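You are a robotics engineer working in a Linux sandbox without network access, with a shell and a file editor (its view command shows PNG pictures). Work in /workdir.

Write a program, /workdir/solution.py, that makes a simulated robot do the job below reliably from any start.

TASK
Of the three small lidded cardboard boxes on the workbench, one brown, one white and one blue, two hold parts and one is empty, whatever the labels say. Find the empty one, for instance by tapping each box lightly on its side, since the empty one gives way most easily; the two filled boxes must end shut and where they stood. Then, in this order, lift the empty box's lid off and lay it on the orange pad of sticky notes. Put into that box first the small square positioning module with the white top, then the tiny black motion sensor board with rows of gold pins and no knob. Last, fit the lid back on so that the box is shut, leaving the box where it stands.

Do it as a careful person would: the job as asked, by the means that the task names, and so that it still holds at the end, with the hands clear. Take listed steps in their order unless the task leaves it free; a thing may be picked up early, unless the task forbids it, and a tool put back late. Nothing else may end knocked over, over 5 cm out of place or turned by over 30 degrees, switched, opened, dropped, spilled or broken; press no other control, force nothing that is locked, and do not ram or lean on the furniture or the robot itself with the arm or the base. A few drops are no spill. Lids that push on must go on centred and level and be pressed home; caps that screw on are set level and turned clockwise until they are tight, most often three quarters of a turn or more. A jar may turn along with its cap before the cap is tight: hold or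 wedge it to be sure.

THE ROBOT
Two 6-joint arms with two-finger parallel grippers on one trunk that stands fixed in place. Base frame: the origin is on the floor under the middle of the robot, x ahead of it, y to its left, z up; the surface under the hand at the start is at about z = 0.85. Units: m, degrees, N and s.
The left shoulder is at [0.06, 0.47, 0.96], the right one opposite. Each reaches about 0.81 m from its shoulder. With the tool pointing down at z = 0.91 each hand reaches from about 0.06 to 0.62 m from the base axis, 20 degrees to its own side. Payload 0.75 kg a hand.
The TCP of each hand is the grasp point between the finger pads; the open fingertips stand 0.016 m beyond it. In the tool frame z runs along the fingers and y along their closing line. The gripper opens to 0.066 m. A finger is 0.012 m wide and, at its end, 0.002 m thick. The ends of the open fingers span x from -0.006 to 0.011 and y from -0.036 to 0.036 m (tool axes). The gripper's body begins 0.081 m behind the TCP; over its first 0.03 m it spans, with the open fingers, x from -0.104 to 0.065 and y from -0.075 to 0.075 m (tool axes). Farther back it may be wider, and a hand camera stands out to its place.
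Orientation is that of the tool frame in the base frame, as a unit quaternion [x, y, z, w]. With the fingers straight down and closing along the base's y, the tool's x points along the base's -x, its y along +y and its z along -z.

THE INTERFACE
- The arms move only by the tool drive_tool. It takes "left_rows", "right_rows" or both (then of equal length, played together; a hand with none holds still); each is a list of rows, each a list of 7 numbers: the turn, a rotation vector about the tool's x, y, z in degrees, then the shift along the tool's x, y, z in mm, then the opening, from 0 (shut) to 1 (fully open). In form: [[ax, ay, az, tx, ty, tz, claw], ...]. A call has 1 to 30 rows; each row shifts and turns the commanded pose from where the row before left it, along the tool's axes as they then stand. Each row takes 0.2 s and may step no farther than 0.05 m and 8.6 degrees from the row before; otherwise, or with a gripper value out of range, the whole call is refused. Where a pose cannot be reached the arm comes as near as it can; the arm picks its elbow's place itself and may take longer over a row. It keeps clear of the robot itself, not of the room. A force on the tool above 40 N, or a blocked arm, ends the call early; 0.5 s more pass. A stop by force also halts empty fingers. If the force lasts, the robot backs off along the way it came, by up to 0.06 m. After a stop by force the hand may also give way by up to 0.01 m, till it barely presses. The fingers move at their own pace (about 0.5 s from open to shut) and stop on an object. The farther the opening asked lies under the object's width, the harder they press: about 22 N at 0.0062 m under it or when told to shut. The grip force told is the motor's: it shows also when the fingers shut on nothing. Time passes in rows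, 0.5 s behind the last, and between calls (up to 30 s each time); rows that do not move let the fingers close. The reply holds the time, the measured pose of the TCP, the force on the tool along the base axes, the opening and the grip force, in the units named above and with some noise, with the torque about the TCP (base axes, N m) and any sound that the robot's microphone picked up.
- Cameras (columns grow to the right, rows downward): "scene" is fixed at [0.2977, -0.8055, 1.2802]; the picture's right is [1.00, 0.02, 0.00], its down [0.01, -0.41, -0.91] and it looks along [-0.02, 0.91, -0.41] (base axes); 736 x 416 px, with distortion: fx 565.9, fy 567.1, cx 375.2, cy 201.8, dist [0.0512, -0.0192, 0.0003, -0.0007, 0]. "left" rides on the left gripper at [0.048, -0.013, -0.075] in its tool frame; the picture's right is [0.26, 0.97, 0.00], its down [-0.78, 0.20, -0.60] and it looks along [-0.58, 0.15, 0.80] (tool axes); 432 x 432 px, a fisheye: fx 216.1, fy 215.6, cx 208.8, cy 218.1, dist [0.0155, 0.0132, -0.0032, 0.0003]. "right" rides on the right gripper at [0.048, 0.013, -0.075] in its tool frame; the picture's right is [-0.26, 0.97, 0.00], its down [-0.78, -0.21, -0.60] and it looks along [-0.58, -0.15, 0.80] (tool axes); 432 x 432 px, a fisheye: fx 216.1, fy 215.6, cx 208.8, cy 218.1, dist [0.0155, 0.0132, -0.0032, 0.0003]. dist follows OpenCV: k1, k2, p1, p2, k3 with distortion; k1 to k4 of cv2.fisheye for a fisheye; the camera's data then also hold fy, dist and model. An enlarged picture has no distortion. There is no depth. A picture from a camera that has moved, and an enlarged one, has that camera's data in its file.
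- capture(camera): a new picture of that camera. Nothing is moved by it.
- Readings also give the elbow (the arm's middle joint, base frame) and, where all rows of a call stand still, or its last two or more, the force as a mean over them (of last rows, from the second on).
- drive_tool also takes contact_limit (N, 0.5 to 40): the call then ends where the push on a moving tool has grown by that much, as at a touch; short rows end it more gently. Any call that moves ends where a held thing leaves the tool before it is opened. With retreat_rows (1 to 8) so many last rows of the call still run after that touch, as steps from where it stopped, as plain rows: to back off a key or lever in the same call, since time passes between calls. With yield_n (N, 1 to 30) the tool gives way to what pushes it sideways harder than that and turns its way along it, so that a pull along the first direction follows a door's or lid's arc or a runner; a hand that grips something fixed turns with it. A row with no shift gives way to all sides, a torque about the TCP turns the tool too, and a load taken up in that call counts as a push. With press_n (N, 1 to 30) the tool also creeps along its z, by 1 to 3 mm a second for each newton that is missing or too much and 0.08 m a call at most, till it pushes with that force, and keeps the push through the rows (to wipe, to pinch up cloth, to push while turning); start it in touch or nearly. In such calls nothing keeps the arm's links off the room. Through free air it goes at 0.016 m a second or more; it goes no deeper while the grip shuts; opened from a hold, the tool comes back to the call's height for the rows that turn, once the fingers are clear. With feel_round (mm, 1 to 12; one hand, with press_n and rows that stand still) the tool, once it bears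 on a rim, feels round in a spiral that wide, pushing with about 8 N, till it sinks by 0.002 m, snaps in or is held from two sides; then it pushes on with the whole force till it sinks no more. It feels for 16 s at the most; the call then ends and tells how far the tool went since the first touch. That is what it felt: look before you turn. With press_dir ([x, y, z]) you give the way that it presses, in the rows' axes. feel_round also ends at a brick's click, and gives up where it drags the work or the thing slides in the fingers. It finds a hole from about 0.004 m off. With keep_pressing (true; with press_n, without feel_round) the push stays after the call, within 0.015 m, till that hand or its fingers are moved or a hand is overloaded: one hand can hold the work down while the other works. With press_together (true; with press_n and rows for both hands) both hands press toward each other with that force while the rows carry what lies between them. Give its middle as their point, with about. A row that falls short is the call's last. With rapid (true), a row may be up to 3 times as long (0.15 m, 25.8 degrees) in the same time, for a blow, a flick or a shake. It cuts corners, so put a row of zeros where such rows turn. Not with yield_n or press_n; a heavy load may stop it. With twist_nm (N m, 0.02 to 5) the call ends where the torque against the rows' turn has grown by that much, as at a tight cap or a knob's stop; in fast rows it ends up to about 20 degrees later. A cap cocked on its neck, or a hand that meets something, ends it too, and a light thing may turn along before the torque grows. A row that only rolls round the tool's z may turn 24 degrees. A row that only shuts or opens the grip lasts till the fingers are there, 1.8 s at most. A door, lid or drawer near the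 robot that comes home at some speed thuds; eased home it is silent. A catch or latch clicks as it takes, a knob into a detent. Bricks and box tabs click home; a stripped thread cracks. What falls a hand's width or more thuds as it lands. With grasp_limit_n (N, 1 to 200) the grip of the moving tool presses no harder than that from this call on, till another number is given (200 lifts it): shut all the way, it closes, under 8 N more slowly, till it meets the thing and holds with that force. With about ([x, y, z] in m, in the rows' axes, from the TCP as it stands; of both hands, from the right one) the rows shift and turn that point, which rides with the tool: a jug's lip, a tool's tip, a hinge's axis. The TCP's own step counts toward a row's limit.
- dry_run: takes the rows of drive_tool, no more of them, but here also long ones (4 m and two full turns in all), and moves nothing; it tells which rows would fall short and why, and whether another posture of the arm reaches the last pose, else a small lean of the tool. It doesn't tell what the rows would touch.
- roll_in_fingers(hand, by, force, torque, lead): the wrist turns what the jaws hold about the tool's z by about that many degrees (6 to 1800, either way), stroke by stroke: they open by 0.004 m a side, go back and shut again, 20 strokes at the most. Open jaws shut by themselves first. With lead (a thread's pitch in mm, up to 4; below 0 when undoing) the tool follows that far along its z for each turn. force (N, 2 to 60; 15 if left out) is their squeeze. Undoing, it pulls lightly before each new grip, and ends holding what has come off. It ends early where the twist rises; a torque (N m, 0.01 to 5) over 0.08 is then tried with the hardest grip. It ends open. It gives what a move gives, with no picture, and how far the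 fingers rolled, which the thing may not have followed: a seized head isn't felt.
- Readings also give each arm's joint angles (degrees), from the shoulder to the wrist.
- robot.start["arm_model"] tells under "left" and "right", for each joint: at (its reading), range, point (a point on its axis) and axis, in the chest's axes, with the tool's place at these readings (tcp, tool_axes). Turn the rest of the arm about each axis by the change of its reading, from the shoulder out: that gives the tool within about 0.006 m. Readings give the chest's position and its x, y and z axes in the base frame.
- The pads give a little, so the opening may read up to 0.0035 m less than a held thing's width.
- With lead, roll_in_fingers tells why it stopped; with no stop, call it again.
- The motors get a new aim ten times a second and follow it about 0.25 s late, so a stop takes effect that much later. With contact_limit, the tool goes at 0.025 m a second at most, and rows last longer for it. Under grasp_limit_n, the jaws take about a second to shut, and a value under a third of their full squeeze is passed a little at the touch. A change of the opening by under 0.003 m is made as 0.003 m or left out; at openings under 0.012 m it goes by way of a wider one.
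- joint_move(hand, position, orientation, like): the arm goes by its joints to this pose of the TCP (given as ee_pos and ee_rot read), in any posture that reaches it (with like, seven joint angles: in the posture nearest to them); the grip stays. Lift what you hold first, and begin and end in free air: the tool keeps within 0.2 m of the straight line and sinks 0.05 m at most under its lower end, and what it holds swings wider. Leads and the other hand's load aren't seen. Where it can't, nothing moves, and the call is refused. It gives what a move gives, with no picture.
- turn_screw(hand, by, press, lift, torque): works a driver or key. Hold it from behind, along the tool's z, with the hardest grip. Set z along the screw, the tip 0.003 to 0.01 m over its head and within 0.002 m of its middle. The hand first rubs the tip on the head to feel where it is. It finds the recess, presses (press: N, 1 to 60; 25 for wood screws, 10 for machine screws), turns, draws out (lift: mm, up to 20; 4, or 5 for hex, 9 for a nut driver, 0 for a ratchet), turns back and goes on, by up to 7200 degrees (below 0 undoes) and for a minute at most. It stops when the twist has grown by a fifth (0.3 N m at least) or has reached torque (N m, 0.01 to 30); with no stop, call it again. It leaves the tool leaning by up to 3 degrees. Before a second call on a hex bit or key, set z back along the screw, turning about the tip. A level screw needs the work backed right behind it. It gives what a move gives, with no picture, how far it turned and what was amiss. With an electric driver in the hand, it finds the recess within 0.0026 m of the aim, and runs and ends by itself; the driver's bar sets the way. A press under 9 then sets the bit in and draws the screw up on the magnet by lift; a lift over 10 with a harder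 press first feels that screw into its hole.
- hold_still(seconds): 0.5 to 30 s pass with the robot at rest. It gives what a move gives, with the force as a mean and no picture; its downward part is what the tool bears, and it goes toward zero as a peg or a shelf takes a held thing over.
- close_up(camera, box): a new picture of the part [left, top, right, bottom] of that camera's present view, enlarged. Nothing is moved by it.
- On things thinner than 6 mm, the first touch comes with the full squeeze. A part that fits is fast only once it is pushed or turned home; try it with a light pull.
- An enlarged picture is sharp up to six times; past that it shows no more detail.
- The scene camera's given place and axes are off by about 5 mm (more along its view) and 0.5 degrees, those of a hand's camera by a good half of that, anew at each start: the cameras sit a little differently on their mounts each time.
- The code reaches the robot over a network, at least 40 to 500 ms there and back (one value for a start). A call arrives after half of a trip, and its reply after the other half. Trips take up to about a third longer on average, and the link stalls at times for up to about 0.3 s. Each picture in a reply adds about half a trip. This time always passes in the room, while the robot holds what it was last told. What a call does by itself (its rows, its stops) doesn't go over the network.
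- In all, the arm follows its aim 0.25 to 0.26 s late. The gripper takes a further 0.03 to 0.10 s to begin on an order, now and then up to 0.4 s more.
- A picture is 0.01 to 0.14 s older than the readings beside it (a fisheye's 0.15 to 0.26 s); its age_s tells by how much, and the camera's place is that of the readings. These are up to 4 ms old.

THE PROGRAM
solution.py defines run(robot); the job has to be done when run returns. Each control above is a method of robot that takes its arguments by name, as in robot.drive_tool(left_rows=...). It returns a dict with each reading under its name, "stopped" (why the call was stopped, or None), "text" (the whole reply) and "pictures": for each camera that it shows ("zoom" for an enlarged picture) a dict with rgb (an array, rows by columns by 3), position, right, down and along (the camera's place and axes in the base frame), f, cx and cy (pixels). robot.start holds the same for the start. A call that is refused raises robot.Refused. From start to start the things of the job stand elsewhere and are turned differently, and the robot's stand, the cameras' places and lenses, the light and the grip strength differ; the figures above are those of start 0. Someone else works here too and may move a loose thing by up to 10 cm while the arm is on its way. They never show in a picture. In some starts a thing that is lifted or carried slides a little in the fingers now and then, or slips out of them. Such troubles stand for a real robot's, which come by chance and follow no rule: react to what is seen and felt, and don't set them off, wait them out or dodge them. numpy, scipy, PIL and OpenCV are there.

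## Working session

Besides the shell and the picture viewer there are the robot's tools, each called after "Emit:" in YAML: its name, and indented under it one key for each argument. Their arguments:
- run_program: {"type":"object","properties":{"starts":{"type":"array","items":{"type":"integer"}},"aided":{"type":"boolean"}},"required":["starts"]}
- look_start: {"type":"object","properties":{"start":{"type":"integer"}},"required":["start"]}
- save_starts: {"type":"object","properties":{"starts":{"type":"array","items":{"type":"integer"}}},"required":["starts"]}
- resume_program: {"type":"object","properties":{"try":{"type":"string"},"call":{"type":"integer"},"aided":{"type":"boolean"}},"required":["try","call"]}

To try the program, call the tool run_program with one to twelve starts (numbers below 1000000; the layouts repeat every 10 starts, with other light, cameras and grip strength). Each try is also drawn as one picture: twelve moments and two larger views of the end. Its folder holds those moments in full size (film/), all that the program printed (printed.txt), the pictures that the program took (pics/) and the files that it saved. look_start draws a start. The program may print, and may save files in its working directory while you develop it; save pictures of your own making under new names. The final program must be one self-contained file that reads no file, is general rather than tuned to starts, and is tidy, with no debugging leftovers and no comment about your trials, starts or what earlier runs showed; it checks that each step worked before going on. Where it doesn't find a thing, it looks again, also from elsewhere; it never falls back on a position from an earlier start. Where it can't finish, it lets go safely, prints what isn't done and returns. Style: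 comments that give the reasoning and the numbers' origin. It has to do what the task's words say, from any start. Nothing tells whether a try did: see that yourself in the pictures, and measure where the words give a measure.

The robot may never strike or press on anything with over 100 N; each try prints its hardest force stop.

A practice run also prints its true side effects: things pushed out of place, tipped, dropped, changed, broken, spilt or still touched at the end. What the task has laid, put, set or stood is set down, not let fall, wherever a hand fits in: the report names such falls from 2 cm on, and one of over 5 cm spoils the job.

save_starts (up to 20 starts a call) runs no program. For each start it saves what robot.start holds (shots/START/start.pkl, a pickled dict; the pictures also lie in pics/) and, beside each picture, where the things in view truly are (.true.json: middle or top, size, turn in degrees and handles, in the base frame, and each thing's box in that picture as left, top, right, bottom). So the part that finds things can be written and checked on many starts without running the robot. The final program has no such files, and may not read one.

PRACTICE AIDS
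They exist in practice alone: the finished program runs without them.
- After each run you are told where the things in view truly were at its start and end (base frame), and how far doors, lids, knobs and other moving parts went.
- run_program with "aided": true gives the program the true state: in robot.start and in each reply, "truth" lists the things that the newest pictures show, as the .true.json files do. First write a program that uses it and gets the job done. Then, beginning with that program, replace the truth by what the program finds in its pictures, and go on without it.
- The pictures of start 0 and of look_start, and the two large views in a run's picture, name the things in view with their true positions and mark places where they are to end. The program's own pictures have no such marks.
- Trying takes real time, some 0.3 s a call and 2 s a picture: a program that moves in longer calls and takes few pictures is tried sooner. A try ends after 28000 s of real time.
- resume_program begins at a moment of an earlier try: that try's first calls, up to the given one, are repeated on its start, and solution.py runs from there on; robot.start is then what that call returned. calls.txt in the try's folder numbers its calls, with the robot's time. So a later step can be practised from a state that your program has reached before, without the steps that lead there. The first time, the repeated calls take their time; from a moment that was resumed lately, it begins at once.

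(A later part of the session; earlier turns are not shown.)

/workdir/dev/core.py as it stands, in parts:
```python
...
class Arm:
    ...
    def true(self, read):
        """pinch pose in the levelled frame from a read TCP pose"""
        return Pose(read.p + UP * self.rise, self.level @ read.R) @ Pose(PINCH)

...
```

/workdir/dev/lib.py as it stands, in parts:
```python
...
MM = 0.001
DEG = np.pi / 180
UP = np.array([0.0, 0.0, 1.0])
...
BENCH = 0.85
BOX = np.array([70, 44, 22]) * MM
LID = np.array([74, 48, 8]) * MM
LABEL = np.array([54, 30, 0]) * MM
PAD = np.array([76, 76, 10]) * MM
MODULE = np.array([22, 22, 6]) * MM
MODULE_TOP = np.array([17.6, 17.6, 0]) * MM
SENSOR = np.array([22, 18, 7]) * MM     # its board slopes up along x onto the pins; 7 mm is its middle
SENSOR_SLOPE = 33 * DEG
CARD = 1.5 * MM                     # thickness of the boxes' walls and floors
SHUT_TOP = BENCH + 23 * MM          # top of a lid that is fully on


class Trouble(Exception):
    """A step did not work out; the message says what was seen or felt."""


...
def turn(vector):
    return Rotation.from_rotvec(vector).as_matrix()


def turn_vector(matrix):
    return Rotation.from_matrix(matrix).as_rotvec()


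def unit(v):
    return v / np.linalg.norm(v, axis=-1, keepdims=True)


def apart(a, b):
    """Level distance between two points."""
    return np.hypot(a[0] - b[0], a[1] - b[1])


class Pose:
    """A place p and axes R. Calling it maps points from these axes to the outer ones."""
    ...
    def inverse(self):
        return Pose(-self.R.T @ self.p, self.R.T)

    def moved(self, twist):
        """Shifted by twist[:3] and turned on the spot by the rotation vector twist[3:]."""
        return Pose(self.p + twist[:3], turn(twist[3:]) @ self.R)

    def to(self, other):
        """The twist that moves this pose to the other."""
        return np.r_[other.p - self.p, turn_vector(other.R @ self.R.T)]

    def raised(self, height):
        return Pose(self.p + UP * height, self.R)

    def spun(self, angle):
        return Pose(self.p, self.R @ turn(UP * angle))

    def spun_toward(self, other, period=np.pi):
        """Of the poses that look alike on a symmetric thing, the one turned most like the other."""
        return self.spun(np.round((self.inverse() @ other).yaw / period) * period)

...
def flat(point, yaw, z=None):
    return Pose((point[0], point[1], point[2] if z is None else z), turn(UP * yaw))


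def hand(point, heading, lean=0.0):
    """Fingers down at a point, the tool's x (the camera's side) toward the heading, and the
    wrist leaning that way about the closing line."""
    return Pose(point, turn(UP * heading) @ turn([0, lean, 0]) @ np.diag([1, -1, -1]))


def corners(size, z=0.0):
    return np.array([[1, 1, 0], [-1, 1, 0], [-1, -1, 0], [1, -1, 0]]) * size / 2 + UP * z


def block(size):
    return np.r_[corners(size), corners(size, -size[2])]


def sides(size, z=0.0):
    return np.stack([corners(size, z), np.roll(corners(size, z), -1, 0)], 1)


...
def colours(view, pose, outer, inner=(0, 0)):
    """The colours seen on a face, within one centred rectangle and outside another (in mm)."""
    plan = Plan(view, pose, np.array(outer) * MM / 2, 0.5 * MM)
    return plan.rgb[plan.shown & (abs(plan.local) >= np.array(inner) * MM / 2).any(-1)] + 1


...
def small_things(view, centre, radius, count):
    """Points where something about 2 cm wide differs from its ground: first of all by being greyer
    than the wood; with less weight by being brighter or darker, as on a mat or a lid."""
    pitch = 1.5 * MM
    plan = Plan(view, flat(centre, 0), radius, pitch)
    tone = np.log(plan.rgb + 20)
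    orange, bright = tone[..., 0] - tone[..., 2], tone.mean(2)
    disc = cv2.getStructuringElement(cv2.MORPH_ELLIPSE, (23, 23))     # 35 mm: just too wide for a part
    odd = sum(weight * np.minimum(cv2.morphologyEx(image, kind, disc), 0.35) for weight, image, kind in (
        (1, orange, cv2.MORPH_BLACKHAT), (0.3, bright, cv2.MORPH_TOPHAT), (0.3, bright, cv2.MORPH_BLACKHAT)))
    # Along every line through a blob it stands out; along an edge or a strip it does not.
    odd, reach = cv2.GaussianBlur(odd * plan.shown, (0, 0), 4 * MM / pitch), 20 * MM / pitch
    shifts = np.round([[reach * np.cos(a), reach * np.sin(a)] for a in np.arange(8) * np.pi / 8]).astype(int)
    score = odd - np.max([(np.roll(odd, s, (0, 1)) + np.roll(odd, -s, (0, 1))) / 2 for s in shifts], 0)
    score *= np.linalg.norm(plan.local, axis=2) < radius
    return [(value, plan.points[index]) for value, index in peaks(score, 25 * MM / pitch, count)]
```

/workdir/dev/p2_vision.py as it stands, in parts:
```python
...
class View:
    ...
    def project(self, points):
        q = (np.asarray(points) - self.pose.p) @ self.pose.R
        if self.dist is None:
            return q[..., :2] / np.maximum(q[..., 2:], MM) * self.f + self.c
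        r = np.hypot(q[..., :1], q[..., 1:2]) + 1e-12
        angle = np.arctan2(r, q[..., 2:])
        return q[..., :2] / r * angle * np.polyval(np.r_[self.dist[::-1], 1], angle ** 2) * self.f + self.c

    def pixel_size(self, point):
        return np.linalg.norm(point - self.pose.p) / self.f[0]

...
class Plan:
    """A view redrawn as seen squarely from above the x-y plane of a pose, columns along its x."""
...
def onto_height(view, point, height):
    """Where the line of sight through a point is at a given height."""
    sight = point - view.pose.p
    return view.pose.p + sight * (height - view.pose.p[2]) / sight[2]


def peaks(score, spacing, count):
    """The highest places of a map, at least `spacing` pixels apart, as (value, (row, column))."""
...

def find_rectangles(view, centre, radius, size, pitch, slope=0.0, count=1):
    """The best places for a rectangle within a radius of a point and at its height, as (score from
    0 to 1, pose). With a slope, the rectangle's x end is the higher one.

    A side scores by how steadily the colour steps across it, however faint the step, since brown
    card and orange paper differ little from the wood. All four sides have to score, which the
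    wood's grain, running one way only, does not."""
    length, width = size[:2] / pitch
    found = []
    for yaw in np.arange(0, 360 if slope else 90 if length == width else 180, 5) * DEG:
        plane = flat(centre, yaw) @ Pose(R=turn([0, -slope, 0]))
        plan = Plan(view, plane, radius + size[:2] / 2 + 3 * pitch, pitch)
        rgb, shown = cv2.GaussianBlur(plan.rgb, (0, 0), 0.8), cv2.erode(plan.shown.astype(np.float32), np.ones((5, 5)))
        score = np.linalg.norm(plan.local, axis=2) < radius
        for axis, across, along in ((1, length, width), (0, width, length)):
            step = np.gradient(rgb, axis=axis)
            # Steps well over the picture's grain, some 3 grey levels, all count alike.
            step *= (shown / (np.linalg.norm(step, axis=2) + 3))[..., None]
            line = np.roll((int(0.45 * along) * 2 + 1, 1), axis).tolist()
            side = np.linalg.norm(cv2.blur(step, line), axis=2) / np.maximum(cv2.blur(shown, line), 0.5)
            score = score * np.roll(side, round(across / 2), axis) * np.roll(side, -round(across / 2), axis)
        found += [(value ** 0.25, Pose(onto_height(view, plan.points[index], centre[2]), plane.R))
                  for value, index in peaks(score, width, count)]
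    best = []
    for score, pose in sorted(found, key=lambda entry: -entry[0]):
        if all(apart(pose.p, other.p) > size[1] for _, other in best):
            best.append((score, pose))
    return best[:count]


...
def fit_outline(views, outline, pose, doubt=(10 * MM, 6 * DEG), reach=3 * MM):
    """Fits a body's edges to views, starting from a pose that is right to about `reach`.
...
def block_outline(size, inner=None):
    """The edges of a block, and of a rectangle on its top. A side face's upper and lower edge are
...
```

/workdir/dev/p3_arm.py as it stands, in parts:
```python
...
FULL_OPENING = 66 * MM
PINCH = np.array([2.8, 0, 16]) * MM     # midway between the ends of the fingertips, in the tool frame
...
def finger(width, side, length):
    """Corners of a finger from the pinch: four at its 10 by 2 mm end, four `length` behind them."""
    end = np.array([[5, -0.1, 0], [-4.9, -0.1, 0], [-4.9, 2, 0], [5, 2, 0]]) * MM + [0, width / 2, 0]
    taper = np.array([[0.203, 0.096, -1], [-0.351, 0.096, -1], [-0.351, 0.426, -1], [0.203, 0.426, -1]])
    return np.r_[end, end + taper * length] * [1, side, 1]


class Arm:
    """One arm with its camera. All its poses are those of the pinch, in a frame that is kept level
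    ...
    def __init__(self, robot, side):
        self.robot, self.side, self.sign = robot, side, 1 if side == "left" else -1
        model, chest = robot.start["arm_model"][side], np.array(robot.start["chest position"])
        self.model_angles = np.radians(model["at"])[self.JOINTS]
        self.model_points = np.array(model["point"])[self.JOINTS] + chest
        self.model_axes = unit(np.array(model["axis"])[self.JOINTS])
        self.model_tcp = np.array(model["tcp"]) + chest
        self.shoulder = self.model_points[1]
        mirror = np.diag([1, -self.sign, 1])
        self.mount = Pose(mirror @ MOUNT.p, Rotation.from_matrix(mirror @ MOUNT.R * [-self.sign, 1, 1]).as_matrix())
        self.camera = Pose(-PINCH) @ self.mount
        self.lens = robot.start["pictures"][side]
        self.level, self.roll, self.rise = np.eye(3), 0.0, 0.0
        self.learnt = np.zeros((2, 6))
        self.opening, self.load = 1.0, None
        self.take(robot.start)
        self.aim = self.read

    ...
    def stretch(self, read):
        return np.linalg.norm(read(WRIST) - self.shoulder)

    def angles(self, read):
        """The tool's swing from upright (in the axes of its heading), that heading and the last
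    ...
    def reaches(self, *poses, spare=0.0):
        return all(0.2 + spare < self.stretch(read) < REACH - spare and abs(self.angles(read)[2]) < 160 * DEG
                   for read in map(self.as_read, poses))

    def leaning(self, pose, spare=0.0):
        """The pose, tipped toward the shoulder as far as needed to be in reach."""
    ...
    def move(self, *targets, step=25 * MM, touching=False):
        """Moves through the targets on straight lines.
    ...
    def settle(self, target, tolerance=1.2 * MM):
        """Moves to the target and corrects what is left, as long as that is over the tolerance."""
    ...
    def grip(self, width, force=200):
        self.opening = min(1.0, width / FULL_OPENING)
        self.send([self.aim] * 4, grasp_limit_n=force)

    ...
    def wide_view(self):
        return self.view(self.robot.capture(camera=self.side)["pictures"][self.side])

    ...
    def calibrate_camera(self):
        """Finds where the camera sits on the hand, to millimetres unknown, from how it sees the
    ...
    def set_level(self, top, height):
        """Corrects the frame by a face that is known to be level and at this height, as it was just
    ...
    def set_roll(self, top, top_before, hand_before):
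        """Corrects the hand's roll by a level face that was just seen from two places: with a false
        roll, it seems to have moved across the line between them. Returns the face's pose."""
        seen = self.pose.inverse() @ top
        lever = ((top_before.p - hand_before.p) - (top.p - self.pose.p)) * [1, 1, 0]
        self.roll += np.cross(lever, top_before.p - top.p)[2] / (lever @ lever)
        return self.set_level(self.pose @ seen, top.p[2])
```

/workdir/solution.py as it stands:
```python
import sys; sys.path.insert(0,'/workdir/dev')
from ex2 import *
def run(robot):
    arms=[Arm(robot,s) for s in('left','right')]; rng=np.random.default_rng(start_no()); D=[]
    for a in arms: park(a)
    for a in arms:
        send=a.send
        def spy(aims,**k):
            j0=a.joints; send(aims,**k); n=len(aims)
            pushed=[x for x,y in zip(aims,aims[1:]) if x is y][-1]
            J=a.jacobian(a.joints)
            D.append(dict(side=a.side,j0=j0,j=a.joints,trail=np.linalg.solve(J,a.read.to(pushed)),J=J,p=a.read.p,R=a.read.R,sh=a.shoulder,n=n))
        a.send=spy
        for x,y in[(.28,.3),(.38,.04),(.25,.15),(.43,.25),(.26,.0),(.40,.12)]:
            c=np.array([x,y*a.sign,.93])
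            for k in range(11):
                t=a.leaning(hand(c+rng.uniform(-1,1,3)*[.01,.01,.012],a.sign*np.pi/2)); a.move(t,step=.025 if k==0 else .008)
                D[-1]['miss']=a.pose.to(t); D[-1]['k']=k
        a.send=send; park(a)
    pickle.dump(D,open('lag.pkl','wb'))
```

```bash
cd /workdir/dev; python3 - <<'E'
s=open('p2_vision.py').read()
def rep(a,b):
    global s
    assert s.count(a)==1,a
    s=s.replace(a,b)
rep('def find_rectangles(view, centre, radius, size, pitch, slope=0.0, count=1):','def find_rectangles(view, centre, radius, size, pitch, slope=(0, 0, 0), count=1):')
rep("0 to 1, pose). With a slope, the rectangle's x end is the higher one.","0 to 1, pose). The slope is a rotation vector in the rectangle's axes.")
rep("360 if slope else","360 if any(slope) else")
rep("plane = flat(centre, yaw) @ Pose(R=turn([0, -slope, 0]))","plane = flat(centre, yaw) @ Pose(R=turn(slope))")
open('p2_vision.py','w').write(s)
s=open('p1_geometry.py').read()
rep("BOX = np.array([70, 44, 22]) * MM","BOX = np.array([70, 44, 21.5]) * MM")
rep("SHUT_TOP = BENCH + 23 * MM          # top of a lid that is fully on","SHUT_TOP = BENCH + BOX[2] + CARD    # top of a lid that is fully on")
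open('p1_geometry.py','w').write(s)
E
cat > p0_dev.py <<'E'
import os, pickle, time as _time
import numpy as np
np.set_printoptions(precision=1, suppress=True, linewidth=200)
_LOG = []
def _fmt(a):
    if type(a).__name__ == 'Pose': return f'<{a.p*1000} yaw {np.degrees(a.yaw):.1f} tilt {np.degrees(a.R[:2,2])}>'
    if isinstance(a, (float, np.floating)): return f'{a:.2f}'
    return str(a)
def log(*a):
    if 'runs' not in os.getcwd():
        if os.environ.get('LOG'): print(*map(_fmt, a))
        return
    if not _LOG: _LOG.append(open('log.txt', 'w'))
    print(*map(_fmt, a), file=_LOG[0], flush=True)
_KEPT = [0]
def keep(name, v, **k):
    if 'runs' not in os.getcwd(): return
    _KEPT[0] += 1
    d = dict(v.__dict__); d['rgb'] = v.rgb.astype(np.uint8)
    pack = lambda x: ('Pose', x.p, x.R) if type(x).__name__ == 'Pose' else x
    os.makedirs('views', exist_ok=True)
    pickle.dump(({a: pack(b) for a, b in d.items()}, {a: pack(b) for a, b in k.items()}), open(f'views/{_KEPT[0]:03d}_{name.replace(" ", "_")}.pk', 'wb'))
    log('  view', _KEPT[0], name)
E
cat > p4_find.py <<'E'

# ---------------------------------------------------------------- the things

def colours(view, pose, outer, inner=(0, 0)):
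    """The colours seen on a face, within one centred rectangle and outside another (in mm)."""
    plan = Plan(view, pose, np.array(outer) * MM / 2, 0.5 * MM)
    return plan.rgb[plan.shown & (abs(plan.local) >= np.array(inner) * MM / 2).any(-1)] + 1


def under(view, height):
    """The middle of the patch of bench that a wide view is searched in."""
    return flat(view.pose.p + 0.05 * view.pose.R[:, 2], 0, height).p


class Thing:
    """Something of the job, and where it was last seen."""

    period = np.pi      # it looks the same when turned by this much

    def __init__(self, name, rest=None):
        self.name = name
        self.rest = rest        # the height of its top, while it is known to lie level there
        self.pose, self.lost = None, True

    def place(self, pose):
        self.pose, self.lost = pose.spun_toward(self.pose or pose, self.period), False

    def guesses(self, view):
        """Points in a wide view that are worth a closer look. Clutter scores up to 0.8, the thing more."""
        heights = [self.rest] if self.rest else BENCH + self.size[2] + np.array([0, 8, 16]) * MM
        found = [entry for height in heights
                 for entry in find_rectangles(view, under(view, height), 0.2, self.size, 2 * MM, count=4)]
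        log("  guesses", self.name, [round(score, 2) for score, _ in found])
        return [pose.p for score, pose in sorted(found, key=lambda entry: -entry[0]) if score > 0.65]

    def stances(self):
        """How much higher than expected it may lie, and at what slope. A search forgives about 4 mm."""
        return [(lift * MM, (0, 0, 0)) for lift in (0, -4, 4)]

    def see(self, view, point, radius):
        """Its pose, if a close view shows it within the radius of the point."""
        pose, quality = None, 0.75
        for lift, slope in self.stances():
            trial, trial_quality = self.fit(view, onto_height(view, point, point[2] + lift), radius, slope)
            log("    fit", self.name, lift / MM, trial, trial_quality)
            if trial_quality > quality and self.confirm(view, trial):
                pose, quality = trial, trial_quality
            if quality > 0.95:
                break
        return pose

    def confirm(self, view, pose):
        return True


class Pad(Thing):
    size, period, lid_rise = PAD, np.pi / 2, LID[2]

    def fit(self, view, point, radius, slope):
        return fit_outline([view], block_outline(PAD), find_rectangles(view, point, radius, PAD, MM)[0][1])

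    def confirm(self, view, pose):
        red, green, blue = np.median(colours(view, pose, (70, 70)), 0)
        log("    pad colour", red, green, blue)
        return red > green > blue and red > 1.5 * blue


class Box(Thing):
    """An open box, known by its rim."""

    size, lid_rise = BOX, CARD

    def __init__(self, colour):
        super().__init__(colour + " box", BENCH + BOX[2])
        self.lid = Lid(colour, self)
        self.empty = None       # not known until it has been opened
        self.filling, self.taken_end = 0.0, 0

    def fit(self, view, point, radius, slope):
        rim = [[outer, inner] for outer, inner in zip(sides(BOX), sides(BOX - 2 * CARD))]
        pose = find_rectangles(view, point, radius, BOX - 2 * CARD, 0.6 * MM)[0][1]
        return fit_outline([view], lambda *_: rim, pose, reach=2 * MM)

    def contents(self, view):
        """The share of the floor that shows sharp detail, which bare card does not have, and the
        end of the box (1 or -1) where most of that is."""
        plan = Plan(view, self.pose.raised(CARD - BOX[2]), BOX[:2] / 2 - 2 * CARD, 0.5 * MM)
        eye = self.pose.inverse()(view.pose.p)
        at_rim = eye[:2] + (plan.local - eye[:2]) * eye[2] / (eye[2] + BOX[2] - CARD)
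        seen = plan.shown & (abs(at_rim) < BOX[:2] / 2 - 2.5 * CARD).all(-1)
        if seen.mean() < 0.5:
            raise Trouble(f"too little of the {self.name}'s floor shows")
        tone = np.log(cv2.GaussianBlur(plan.rgb, (0, 0), 1) + 20)
        detail = seen & (np.linalg.norm(np.gradient(tone, axis=(0, 1)), axis=0).max(2) > 0.06)
        log("  contents", self.name, seen.mean(), f"{detail.sum() / seen.sum():.3f}", plan.local[detail, 0].sum())
        return detail.sum() / seen.sum(), np.sign(plan.local[detail, 0].sum())


class Lid(Thing):
    size, width, squeeze, gap = LID, LID[1], 6, 9 * MM       # 6 N holds it and does not dent card
    pinch = -6.5 * MM * UP

    def __init__(self, colour, box):
        super().__init__(colour + " lid", SHUT_TOP)
        self.colour, self.box = colour, box

    def place(self, pose):
        super().place(pose)
        if self.rest == SHUT_TOP:
            self.box.place(self.pose.raised(-CARD))

    def stances(self):
        """A lid that slipped may lie on anything, or lean on a box by its end or by its side."""
        if self.rest or not self.lost:
            return super().stances()
        return ([(lift * MM, (0, 0, 0)) for lift in (0, -8, 8, -15, 15)] +
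                [(lift * MM, np.array(slope) * DEG) for lift in (0, 8) for slope in ((0, 18, 0), (14, 0, 0), (28, 0, 0))])

    def fit(self, view, point, radius, slope):
        pose = find_rectangles(view, point, radius, LID, MM, slope)[0][1]
        return fit_outline([view], block_outline(LID, LABEL), pose)

    def confirm(self, view, pose):
        """Whether it has a white label with a line of print, and card of this lid's colour. That is
        taken against the label, so the light's colour drops out: blue gives -0.8, brown 0.5."""
        areas = ((24, 5),), ((50, 26), (99, 13)), ((69, 43), (58, 34))
        ink, paper, card = (colours(view, pose, *area) for area in areas)
        if min(len(ink), len(paper), len(card)) < 100:
            return False
        white = np.median(paper, 0)
        red, _, blue = np.log(np.median(card, 0) / white)
        colour = "blue" if red - blue < -0.3 else "brown" if red - blue > 0.25 else "white"
        return colour == self.colour and np.percentile(ink.mean(1), 15) < 0.7 * white.mean()

    def lookout(self, arm, pose):
        """Where the hand looks at a lid's place from: so far aside that a held lid does not hide it."""
        return (pose @ Pose(np.array([-25, 60 * arm.sign, 0]) * MM)).level_with(max(pose.p[2] + 30 * MM, CARRY))

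    def spots(self, arm, grip, target):
        """The hand's poses that put it on a box or the pad, each with its cost."""
        for spin in np.arange(0, 2 * np.pi, target.period):
            yield 0, target.pose.raised(target.lid_rise).spun(spin) @ grip.inverse()


class Part(Thing):
    squeeze, gap = 10, 7 * MM

    def guesses(self, view):
        """Points where something about 2 cm wide differs from its ground: first of all by being
        greyer than the wood; with less weight by being brighter or darker, as on a mat or a lid."""
        pitch = 1.5 * MM
        plan = Plan(view, flat(under(view, BENCH + 6 * MM), 0), 0.2, pitch)
        tone = np.log(plan.rgb + 20)
        orange, bright = tone[..., 0] - tone[..., 2], tone.mean(2)
        disc = cv2.getStructuringElement(cv2.MORPH_ELLIPSE, (23, 23))     # 35 mm: just too wide for a part
        odd = sum(weight * np.minimum(cv2.morphologyEx(image, kind, disc), 0.35) for weight, image, kind in (
            (1, orange, cv2.MORPH_BLACKHAT), (0.3, bright, cv2.MORPH_TOPHAT), (0.3, bright, cv2.MORPH_BLACKHAT)))
        # Along every line through a blob it stands out; along an edge or a strip it does not.
        odd, reach = cv2.GaussianBlur(odd * plan.shown, (0, 0), 4 * MM / pitch), 20 * MM / pitch
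        shifts = np.round([[reach * np.cos(a), reach * np.sin(a)] for a in np.arange(8) * np.pi / 8]).astype(int)
        score = odd - np.max([(np.roll(odd, s, (0, 1)) + np.roll(odd, -s, (0, 1))) / 2 for s in shifts], 0)
        score *= np.linalg.norm(plan.local, axis=2) < 0.2
        return [plan.points[index] for value, index in peaks(score, 25 * MM / pitch, 5) if value > 0.04]

    def lookout(self, arm, pose):
        return pose.level_with(CARRY + 5 * MM)

    def spots(self, arm, grip, box):
        """The hand's poses that hold it just over the floor at a free end of the box, as near to
        that end as the fingers allow. Tilt, nearness to the middle and a tight fit add to the cost."""
        inside, wall = box.pose.inverse(), BOX / 2 - CARD
        for spin in np.arange(4) * np.pi / 2:
            upright = box.pose.raised(self.size[2] + CARD - BOX[2]).spun(spin) @ grip.inverse()
            pose = arm.leaning(upright, 25 * MM)
            body = inside((pose @ grip)(block(self.size)))
            lift = CARD - BOX[2] + self.drop - body[:, 2].min()
            ends, backs = np.concatenate([inside(pose(finger(self.width + RELEASE, side, 0.05))).reshape(2, 4, 3)
                                          for side in (-1, 1)], 1) + UP * lift
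            all_in = np.r_[body, ends, ends - (backs - ends) * ends[:, 2:] / (backs - ends)[:, 2:]]     # up to the rim
            low, high = all_in.min(0), all_in.max(0)
            room = wall[1] - (high[1] - low[1]) / 2
            for end in {-1, 1} - {box.taken_end}:
                shift = np.array([end * (wall[0] - 3 * MM) - (high if end > 0 else low)[0], -(low[1] + high[1]) / 2, lift])
                outward = end * (body[:, 0].mean() + shift[0])
                cost = np.linalg.norm(upright.to(pose)[3:]) / DEG - outward / MM + 10 * max(0, 2.5 - room / MM)
                if room > 0:
                    yield cost, Pose(pose.p + box.pose.R @ shift, pose.R)


class Module(Part):
    """A white square with a dark rim, on a slightly larger board."""

    size, width, period, drop = MODULE, MODULE[1], np.pi / 2, 1.5 * MM
    pinch = -4.5 * MM * UP

    def fit(self, view, point, radius, slope):
        pose = find_rectangles(view, point, radius, MODULE_TOP, 0.5 * MM)[0][1]
        return fit_outline([view], block_outline(MODULE_TOP), pose, (20 * MM, 3 * DEG), 1.2 * MM)

    def confirm(self, view, pose):
        top, rim = colours(view, pose, (15, 15), (9, 9)), colours(view, pose, (19, 19), (18.2, 18.2))
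        if min(len(top), len(rim)) >= 20: log("    module rim", np.median(rim) / np.percentile(top.mean(1), 5))
        return min(len(top), len(rim)) >= 20 and np.median(rim) < 0.65 * np.percentile(top.mean(1), 5)


class Sensor(Part):
    """A black board that slopes up onto its pins, known by the pattern of gold on it."""

    size, width, period, drop = SENSOR, SENSOR[1], 2 * np.pi, 3 * MM
    pinch = np.array([3, 0, -2]) * MM      # toward the high end, where a shallow grip gets enough of it

    # The middles and sizes of the gold pads in mm: five along either side, and four patches.
    PADS = [(side * x, -side * 7.7, 2.1, 2.5) for side in (-1, 1) for x in (8.4, 5.9, 3.35, 0.8, -7.4)]
    PADS += [(7.8, -3.3, 3.3, 2.8), (9.5, 3.55, 1.7, 2.7), (-4.4, 3.05, 2.8, 1.7), (2.4, -2.9, 3.0, 1.2)]

    def stances(self):
        return [(0, (0, -SENSOR_SLOPE, 0))]

    def fit(self, view, point, radius, slope):
        """Correlates the pattern with the picture's green less blue, which only gold has much of."""
        x, y = np.meshgrid(np.arange(-100, 101) / 10, np.arange(-80, 81) / 10)
        pattern = sum((abs(x - a) < length / 2) & (abs(y - b) < width / 2) for a, b, length, width in self.PADS)
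        pattern = cv2.GaussianBlur(pattern.astype(np.float32), (0, 0), 5)[::5, ::5]
        points = np.dstack([x, y, 0 * x])[::5, ::5].reshape(-1, 3) * MM
        found = []
        for yaw in np.arange(0, 360, 8) * DEG:
            plane = flat(point, yaw) @ Pose(R=turn(slope))
            plan = Plan(view, plane, radius + SENSOR[:2] / 2, 0.5 * MM)
            gold = cv2.GaussianBlur(plan.rgb[..., 1] - plan.rgb[..., 2], (0, 0), 1)
            _, score, _, (column, row) = cv2.minMaxLoc(cv2.matchTemplate(gold, pattern, cv2.TM_CCOEFF_NORMED))
            middle = plan.points[row + len(pattern) // 2, column + len(pattern.T) // 2]
            found.append((score, Pose(onto_height(view, middle, point[2]), plane.R)))
        gold = cv2.GaussianBlur(view.rgb[..., 1] - view.rgb[..., 2], (0, 0), 0.4 * MM / view.pixel_size(point))
        wanted = unit(pattern.ravel() - pattern.mean())

        def refined(start):
            def misfit(twist):
                u, v = view.project(start.moved(twist)(points)).T
                seen = map_coordinates(gold, [v, u], output=float, order=1, mode="nearest")
                return np.r_[unit(seen - seen.mean() + 1e-6) - wanted, 0.3 * twist[3:5]]

            result = least_squares(misfit, np.zeros(6), x_scale=np.repeat([MM, 3 * DEG], 3), max_nfev=30)
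            pose = start.moved(result.x)
            return flat(pose.p, pose.yaw), 1 - result.cost      # the correlation, as both are unit vectors

        best = sorted(found, key=lambda entry: -entry[0])[:3]
        return max((refined(pose) for _, pose in best), key=lambda entry: entry[1])

E
cat > p5_job.py <<'E'

# ---------------------------------------------------------------- the job

TRIES = 8       # for each step
FAR = 100       # the cost, in degrees of lean, of a place out of reach, which takes a stop on the way


class Job:
    def __init__(self, robot):
        self.arms = [Arm(robot, side) for side in ("left", "right")]
        self.boxes = [Box(colour) for colour in ("white", "blue", "brown")]
        self.pad = Pad("pad of sticky notes", BENCH + PAD[2])
        self.parts = [Module("positioning module"), Sensor("motion sensor board")]
        self.loose = [box.lid for box in self.boxes] + [self.pad] + self.parts
        self.arm = self.arms[0]                 # the one at work; the other is parked
        self.held, self.grip = None, None       # what it holds, and that thing's pose in the hand

    # -- getting about

    def travel(self, target):
        """Goes over everything on the bench to the target. An empty hand goes higher and faster."""
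        here = self.arm.pose
        height = CARRY + (0 if self.held else min(0.03, apart(here.p, target.p) / 3))
        way = [pose.level_with(height) for pose in (here, target) if pose.p[2] < height]
        self.arm.move(*way, target, step=20 * MM if self.held else 35 * MM)

    def park(self):
        self.travel(hand([0.28, 0.45 * self.arm.sign, 1.05], np.pi))

    def use(self, arm):
        if arm is not self.arm:
            self.park()
            self.arm = arm

    # -- finding

    def lookouts(self, near):
        """Places to search from, the nearest first; then a second set that looks another way."""
        for x, ys, sideways in ((0.35, (0.08, 0.25, 0.42), False), (0.42, (0.02, 0.17, 0.34, 0.51), True)):
            poses = [(arm, hand([x, y * arm.sign, 1.0], arm.sign * np.pi / 2 if sideways else np.pi))
                     for arm in self.arms for y in ys]
            for arm, pose in sorted(poses, key=lambda entry: apart(entry[1].p, near)):
                yield arm, arm.leaning(pose)

    def close_view(self, thing, point, radius):
        return self.arm.close_view(point + corners(np.hypot(*thing.size[:2]) * np.ones(3)) * 0.85, radius)

    def note(self, thing, pose):
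        """Takes note of where a thing was seen, if it was. One that lies level keeps the arm's frame true."""
        if pose:
            thing.place(self.arm.set_level(pose, thing.rest) if thing.rest else pose)
        log("  note", thing.name, pose, self.arm.side, "level", turn_vector(self.arm.level)[:2] / DEG, "rise", self.arm.rise / MM)
        return pose is not None

    def scan(self, things):
        """Looks for the things from where the hand is, and yields those that it finds."""
        wide, close = self.arm.wide_view(), {}
        keep("wide", wide)
        for thing in things:
            for point in thing.guesses(wide):
                if tuple(point) not in close:
                    close[tuple(point)] = self.close_view(thing, point, 15 * MM)
                    keep("scan " + thing.name, close[tuple(point)], point=point)
                view = close[tuple(point)]
                pose = thing.see(view, point, 15 * MM)
                # The arm's frame may have been corrected since the picture was taken.
                if self.note(thing, pose and self.arm.pose @ self.arm.camera @ view.pose.inverse() @ pose):
                    yield thing
                    break

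    def find(self, *things):
        """Searches for those of the things whose place is not known."""
        known = [thing.pose.p for thing in things if thing.lost and thing.pose]
        for arm, pose in self.lookouts(known[0] if known else np.array([0.35, 0.0])):
            lost = [thing for thing in things if thing.lost]
            if lost and arm.ready:
                self.use(arm)
                self.travel(pose)
                list(self.scan(lost))
        if any(thing.lost for thing in things):
            raise Trouble("not found: " + ", ".join(thing.name for thing in things if thing.lost))

    def look(self, thing, slack):
        """Measures a thing from where the hand is, and returns the view. It must be within the slack
        of where it was expected: if not, what was planned no longer holds."""
        expected = thing.pose
        view = self.arm.close_view(expected(block(thing.size)), slack)
        keep("look " + thing.name, view, expected=expected)
        pose = thing.see(view, expected.p, slack)
        if not self.note(thing, pose):
            thing.lost = True
            list(self.scan([thing]))
            raise Trouble(f"the {thing.name} is not where it was")
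        view.pose = self.arm.pose @ self.arm.camera
        if apart(thing.pose.p, expected.p) > slack or abs((expected.inverse() @ thing.pose).yaw) > 20 * DEG:
            raise Trouble(f"the {thing.name} has moved")
        return view

    def prepare(self):
        """Calibrates each arm: its camera on its fingers, and its frame on a lid or the pad."""
        for self.arm in self.arms:
            self.park()
        for arm in self.arms:
            self.use(arm)
            calibrated = arm.calibrate_camera()
            log("calibrated", arm.side, calibrated, (arm.camera.p + PINCH - arm.mount.p) / MM)
            for pose in (pose for owner, pose in self.lookouts([0.35, 0.0]) if owner is arm and not arm.ready):
                self.travel(pose)
                calibrated = calibrated or arm.calibrate_camera()
                mark = calibrated and next(self.scan([thing for thing in self.loose if thing.rest]), None)
                if mark:
                    before = mark.pose, arm.pose
                    self.travel(Pose(pose.p + 0.07 * unit((arm.shoulder - pose.p) * [1, 1, 0]), pose.R))
                    if self.note(mark, mark.see(self.close_view(mark, mark.pose.p, 0.02), mark.pose.p, 0.02)):
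                        mark.place(arm.set_roll(mark.pose, *before))
                        arm.ready = abs(arm.roll) < 12 * DEG
                        log("roll", arm.side, arm.roll / DEG)

    # -- planning

    def crowding(self, thing, points):
        """How much nearer than 8 mm the points come to the other things, in mm."""
        others = [other for other in self.loose + self.boxes if other is not thing and not other.lost]
        gaps = [np.max(np.c_[abs(local[:, :2]) - other.size[:2] / 2, local[:, 2]], axis=1).min()
                for other in others for local in [other.pose.inverse()(points)]]
        return max(0.0, 8 - min(gaps) / MM)

    def spot(self, thing, target, arm, grip, start, spare=0.0):
        """The best pose for a hand that comes from the start to put a thing on or into a target, after its cost."""
        options = [(cost + 0.05 * np.linalg.norm(start.to(pose)[3:]) / DEG, pose) for cost, pose in thing.spots(arm, grip, target)
                   if arm.reaches(pose, thing.lookout(arm, pose), spare=spare)]
        return min(options, key=lambda option: option[0], default=(FAR, None))

    def plan(self, thing, targets):
        """The arm and the grasp, in the thing's axes, that take it to the targets with the least lean
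        and with room for the fingers. A hand leans only about its closing line, so both fingers stay as deep."""
        options = []
        for arm in (arm for arm in self.arms if arm.ready):
            for heading in np.arange(0, 2 * np.pi, min(np.pi, thing.period)):
                for lean in np.arange(-20, 31, 2.5) * DEG:
                    grasp = hand(thing.pinch + UP * 4 * MM * abs(np.sin(lean)), heading, lean)
                    pose = thing.pose @ grasp
                    if arm.reaches(pose, pose.raised(LOOK), thing.lookout(arm, pose), spare=10 * MM):
                        fingers = [finger(thing.width + 2 * thing.gap, side, length * MM) for side in (-1, 1) for length in (10, 20, 30)]
                        cost = pose.tilt / DEG + 5 * self.crowding(thing, pose(np.concatenate(fingers)))
                        cost += sum(self.spot(thing, target, arm, grasp.inverse(), pose, 10 * MM)[0] for target in targets)
                        options.append((cost + 2 * (arm is not self.arm) + 20 * apart(pose.p, arm.shoulder), arm, grasp))
        if not options:
            raise Trouble(f"the {thing.name} is out of reach")
        cost, arm, grasp = min(options, key=lambda option: option[0])
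        log("plan", thing.name, cost, arm.side, thing.pose @ grasp)
        return arm, grasp

    # -- handling

    def take(self, thing, *targets):
        """Picks a thing up so that it can be brought to any of the targets."""
        self.find(thing, *targets)
        arm, grasp = self.plan(thing, targets)
        self.use(arm)
        self.travel(thing.lookout(arm, thing.pose @ grasp))
        arm.grip(thing.width + 2 * thing.gap)
        self.look(thing, 20 * MM)
        arm.move((thing.pose @ grasp).raised(LOOK))
        self.look(thing, 8 * MM)
        arm.settle(thing.pose @ grasp)
        self.held, self.grip, thing.rest = thing, arm.pose.inverse() @ thing.pose, None
        self.grip.p[1] = 0      # the fingers centre it
        arm.load = self.grip(block(thing.size))
        arm.grip(0, thing.squeeze)
        log("gripped", thing.name, arm.width / MM, self.grip)
        if not self.holding():
            raise Trouble(f"the fingers missed the {thing.name}")
        arm.move(arm.pose.raised(10 * MM), step=4 * MM, touching=True)
        arm.move(arm.pose.level_with(CARRY))
        self.regard()

    def holding(self):
        return abs(self.arm.width - self.held.width) < 6 * MM

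    def regard(self):
        """Measures how the held thing sits in the fingers, where it may slide."""
        thing, arm = self.held, self.arm
        expected, arm.load = arm.pose @ self.grip, None
        view = arm.close_view(expected(block(thing.size)), 8 * MM)
        keep("held " + thing.name, view, expected=expected)
        pose = thing.see(view, expected.p, 8 * MM)
        log("regard", thing.name, pose and expected.inverse() @ pose.spun_toward(expected, thing.period))
        if pose:
            self.grip = arm.pose.inverse() @ pose.spun_toward(expected, thing.period)
        arm.load = self.grip(block(thing.size))

    def aim(self, target):
        """The hand's pose that puts the held thing on or into the target."""
        pose = self.spot(self.held, target, self.arm, self.grip, self.arm.pose)[1]
        if pose is None:
            self.put_aside(target.pose.p)
            raise Trouble(f"the {target.name} is too far to get to in one go")
        return pose

    def bring(self, target):
        """Carries the held thing up to the target, and measures both there. Returns the view of the target."""
        self.travel(self.held.lookout(self.arm, self.aim(target)))
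        view = self.look(target, 20 * MM)
        self.regard()
        return view

    def release(self, gap):
        """Opens the fingers by the gap and draws them up."""
        thing, arm = self.held, self.arm
        thing.pose, self.held, arm.load = arm.pose @ self.grip, None, None
        arm.grip(arm.width + gap)
        arm.move(arm.pose.raised(LOOK), step=8 * MM, touching=True)
        arm.grip(FULL_OPENING)

    def set_down(self, pose):
        self.travel(pose.raised(5 * MM))
        self.arm.settle(pose.raised(3 * MM), 2 * MM)
        self.arm.move(pose.raised(-MM), step=2 * MM, touching=True)
        self.release(10 * MM)

    def put_aside(self, near):
        """Sets the held thing down on the free piece of bench that is nearest to a point."""
        thing, arm = self.held, self.arm
        yaw = (arm.pose @ self.grip).yaw
        places = [flat((x, y), yaw, BENCH + thing.size[2]) for x in np.arange(0.25, 0.43, 0.01) for y in np.arange(-0.5, 0.5, 0.01)]
        cover = np.concatenate([corners((thing.size + 0.03) * [a, b, 1]) for a in (0, 0.5, 1) for b in (0, 0.5, 1)])
        for place in sorted(places, key=lambda place: apart(place.p, near)):
            if not self.crowding(thing, place(cover)) and arm.reaches((place @ self.grip.inverse()).raised(LOOK), spare=10 * MM):
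                return self.set_down(place @ self.grip.inverse())
        raise Trouble(f"there is no room to set the {thing.name} down")

    def free_hand(self):
        """After a trouble: sets down what is still held, or gives up for lost what has slipped out."""
        thing, arm = self.held, self.arm
        if thing:
            arm.grip(0, thing.squeeze)
            if self.holding():
                self.travel(arm.pose.level_with(max(CARRY, arm.pose.p[2])))
                return self.put_aside(arm.pose.p)
            thing.pose, thing.lost, self.held, arm.load = arm.pose @ self.grip, True, None, None
        if arm.pose.p[2] < CARRY:
            arm.move(arm.pose.level_with(CARRY), step=8 * MM, touching=True)
        if arm.opening < 1:
            arm.grip(FULL_OPENING)

    def check_lid(self, lid, target):
        """Looks whether the lid that was just let go lies level on the target. One that rides on a
        box's rim by one end is 5 degrees off, and one that rides on all of it 6 mm too high."""
        self.look(lid, 12 * MM)
        seat = target.pose.raised(target.lid_rise)
        log("check", lid.name, seat.spun_toward(lid.pose, target.period).inverse() @ lid.pose)
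        if lid.pose.tilt > 2.8 * DEG or abs(lid.pose.p[2] - seat.p[2]) > 3.5 * MM or apart(lid.pose.p, seat.p) > 12 * MM:
            raise Trouble(f"the {lid.name} does not sit right on the {target.name}")
        lid.rest = SHUT_TOP if target is lid.box else target.rest + target.lid_rise
        self.note(lid, lid.pose)

    def fit_lid(self, box):
        """The lid has half a millimetre of play, less than the arm's aim. So it goes on like a shoe
        box's: tipped, one corner hooked over the box's corner, drawn against it and lowered level."""
        arm, rim = self.arm, box.pose.spun_toward(self.aim(box) @ self.grip)
        corner = np.r_[np.sign(rim.inverse()(arm.shoulder)[:2]), 0]     # the nearest: tipping then saves reach
        axis = unit(np.cross(UP, corner * BOX[[1, 0, 2]]))              # the diagonal across that corner

        def at(beyond, depth, tilt):
            """The lid's low corner so many mm beyond the box's on both sides and under its rim."""
            pivot = Pose(corner * (BOX / 2 + beyond * MM) - UP * depth * MM, turn(axis * tilt * DEG))
            return rim @ pivot @ Pose(UP * LID[2] - corner * BOX / 2) @ self.grip.inverse()

        # At 11 degrees the lid's side corners are 7 mm over its low one, so 3.5 mm deep is halfway.
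        arm.move(at(7, -15, 11), step=15 * MM)
        arm.settle(at(7, -5, 11), 2 * MM)
        arm.settle(at(7, 3.5, 11), 1.5 * MM)
        # Drawing 6 mm too far makes sure of the touch; the light box slides along, and is taken back.
        arm.move(at(-2.5, 3.5, 11), step=3 * MM, touching=True)
        log("  miss", arm.pose.to(at(-2.5, 3.5, 11))[:3] / MM)
        arm.move(*[at(-2.5 - 3.5 * k, 3.5 + 1.5 * k, 11 * (1 - k)) for k in np.arange(1, 7) / 6], touching=True)
        log("  miss", arm.pose.to(at(-6, 5, 0))[:3] / MM)
        arm.move(at(0, 5.5, 0), step=4 * MM, touching=True)
        log("  miss", arm.pose.to(at(0, 5.5, 0))[:3] / MM)
        arm.move(at(0, 9, 0), step=4 * MM, touching=True)       # 2.5 mm past home, to press it on
        log("  miss", arm.pose.to(at(0, 9, 0))[:3] / MM)
        self.release(14 * MM)
        self.check_lid(box.lid, box)

    # -- the steps

    def survey(self):
        if not any(arm.ready for arm in self.arms):
            self.prepare()
        self.find(*self.loose)

    def open_if_empty(self, box):
        """Lifts the lid and looks into the box. An empty box's lid goes on the pad, any other back on."""
        self.take(box.lid, *{None: (box, self.pad), True: (self.pad,), False: (box,)}[box.empty])
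        if not box.empty:
            # Bare card shows up to 3 % of detail, parts 40 % or more.
            box.empty = bool(box.contents(self.bring(box))[0] < 0.12)
            print(f"The {box.name} is {'empty' if box.empty else 'filled'}.")
        if box.empty:
            self.bring(self.pad)
            self.set_down(self.aim(self.pad))
            self.check_lid(box.lid, self.pad)
        else:
            self.fit_lid(box)

    def has_come_in(self, box):
        """Looks whether there is more in the box than before."""
        self.find(box)
        poses = [(arm, hand(box.pose([-30 * MM * end, 0, 35 * MM]), box.pose.yaw + (end < 0) * np.pi))
                 for arm in self.arms if arm.ready for end in (-1, 1)]
        arm, pose = min(poses, key=lambda entry: entry[0].stretch(entry[1]) + 0.1 * abs(entry[0].angles(entry[1])[2]))
        self.use(arm)
        self.travel(arm.leaning(pose))
        filling, end = box.contents(self.look(box, 20 * MM))
        if filling < box.filling + 0.04:
            return False
        box.filling, box.taken_end = filling, end
        return True

    def put_in(self, part, box):
        if part.lost and self.has_come_in(box):
            return
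        self.take(part, box)
        self.bring(box)
        pose = self.aim(box)
        log("in box", box.pose.inverse() @ pose @ self.grip, box.pose.inverse() @ pose)
        self.arm.settle(pose.level_with(box.pose.p[2] + 12 * MM))
        self.arm.move(pose, step=5 * MM)
        log("  miss", self.arm.pose.to(pose)[:3] / MM)
        self.release(RELEASE)
        part.lost = True
        if not self.has_come_in(box):
            raise Trouble(f"the {part.name} is not in the {box.name}")

    def shut(self, box):
        self.take(box.lid, box)
        self.bring(box)
        self.fit_lid(box)

    def attempt(self, step, *things):
        """Does a step. Each one begins by finding what it needs, so after a trouble it can begin anew."""
        for _ in range(TRIES):
            try:
                log("STEP", step.__name__, *[thing.name for thing in things], self.arm.reply["clock"])
                self.free_hand()
                return step(*things)
            except Trouble as trouble:
                print(f"Trouble: {trouble}.")
                log("TROUBLE", trouble)
        raise Trouble(f"no success in {TRIES} tries")


def run(robot):
    job = Job(robot)
    to_do = ["find the empty box and lay its lid on the pad", "put the positioning module in",
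             "put the motion sensor board in", "fit the lid back on"]
    try:
        job.attempt(job.survey)
        for box in job.boxes:
            job.attempt(job.open_if_empty, box)
            if box.empty:
                break
        else:
            raise Trouble("none of the boxes looks empty")
        to_do.pop(0)
        for part in job.parts:
            job.attempt(job.put_in, part, box)
            to_do.pop(0)
        job.attempt(job.shut, box)
        print(f"Done: both parts are in the {box.name}, and it is shut.")
    except (Trouble, robot.Refused) as trouble:
        print(f"Giving up ({trouble}). Not done: {'; '.join(to_do)}.")
    try:
        job.attempt(job.park)
    except (Trouble, robot.Refused) as trouble:
        print(f"The {job.arm.side} hand could not be cleared: {trouble}.")
E
python3 - <<'E'
s=open('/workdir/dev/p1_geometry.py').read()
def rep(a,b):
    global s
    assert s.count(a)==1,a
    s=s.replace(a,b)
rep('''    def spun(self, angle):''','''    def level_with(self, z):
        return self.raised(z - self.p[2])

    def spun(self, angle):''')
rep('''

class Trouble(''','''
CARRY = SHUT_TOP + 22 * MM          # of the fingertips: a load clears the boxes, and has not far to fall
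LOOK = 28 * MM                      # how far over a grasp the hand takes its last look
RELEASE = 4.5 * MM                  # how much the fingers open inside the box; 3 mm is the least they do


class Trouble(''')
open('/workdir/dev/p1_geometry.py','w').write(s)
s=open('/workdir/dev/p3_arm.py').read()
rep("        self.opening, self.load = 1.0, None\n","        self.opening, self.load, self.ready = 1.0, None, False\n")
open('/workdir/dev/p3_arm.py','w').write(s)
E
cat > build.sh <<'E'
cd /workdir/dev; cat p[0-9]_*.py > lib.py; cp lib.py ../solution.py
E
sh build.sh; python3 -c "import lib"; wc -l lib.py
```

```text
1200 lib.py
```

Emit:
run_program:
  starts: [0]

```text
start 0: the program ran to its end; ended at 1356 s after 710 calls; force stops 0; side effects: none; picture: runs/016_start0/film.png
truly, at the start (base frame, m): 
truly, at the end (base frame, m): box lid middle [0.384, -0.258, 0.864], turned -57.0 degrees; sticky notes middle [0.384, -0.257, 0.855], turned 122.0 degrees; positioning module middle [0.447, -0.019, 0.855], turned 90.0 degrees; parts box middle [0.44, -0.008, 0.861], turned -91.0 degrees; motion sensor board middle [0.419, -0.056, 0.859], turned 180.0 degrees; box lid middle [0.33, 0.143, 0.869], turned -90.0 degrees; parts box middle [0.33, 0.143, 0.861], turned -90.0 degrees; probe lead middle [0.592, 0.524, 0.857]; brass tip cleaner middle [0.61, -0.51, 0.863], turned -90.0 degrees; iron cord middle [0.602, -0.582, 0.857]; solder spool middle [0.62, -0.605, 0.888], turned to -0.0 degrees (shut 0.0, open 360.0); soldering iron middle [0.679, -0.425, 0.891], turned 0.0 degrees; solder reel stand middle [0.62, -0.605, 0.874], turned -90.0 degrees; probe lead middle [0.66, 0.495, 0.86]; test probe middle [0.665, 0.365, 0.857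], turned -90.0 degrees
truly, parts that move: encoder knob turns from 0 (shut) to 360 (open) degrees: 0 at the start, 0 to 0 on the way, 0 at the end; solder spool turns from 0 (shut) to 360 (open) degrees: -0 at the start, -0 to -0 on the way, -0 at the end; servo tester switch turns from -12 (shut) to 12 (open) degrees: -12 at the start, -12 to -12 on the way, -12 at the end; servo tester dial turns from -90 (shut) to 90 (open) degrees: 0 at the start, 0 to 0 on the way, 0 at the end; minus contact spring slides from 0 (shut) to 2 (open) mm: -0 at the start, -0 to -0 on the way, -0 at the end; meter dial turns from -60 (shut) to 60 (open) degrees: -60 at the start, -60 to -60 on the way, -60 at the end
The white box is empty.
Trouble: the right arm was stopped: stopped in row 14 (right hand): the held thing left the tool; the commanded pose is now the measured one.
Trouble: the positioning module is not where it was.
Trouble: the white box is not where it was.
Trouble: the right hand stays 14 mm off its aim.
Trouble: the right hand stays 13 mm off its aim.
Trouble: the motion sensor board is not where it was.
Trouble: not found: motion sensor board.
Trouble: not found: motion sensor board.
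Trouble: not found: motion sensor board.
Trouble: not found: motion sensor board.
Giving up (no success in 8 tries). Not done: put the motion sensor board in; fit the lid back on.
```

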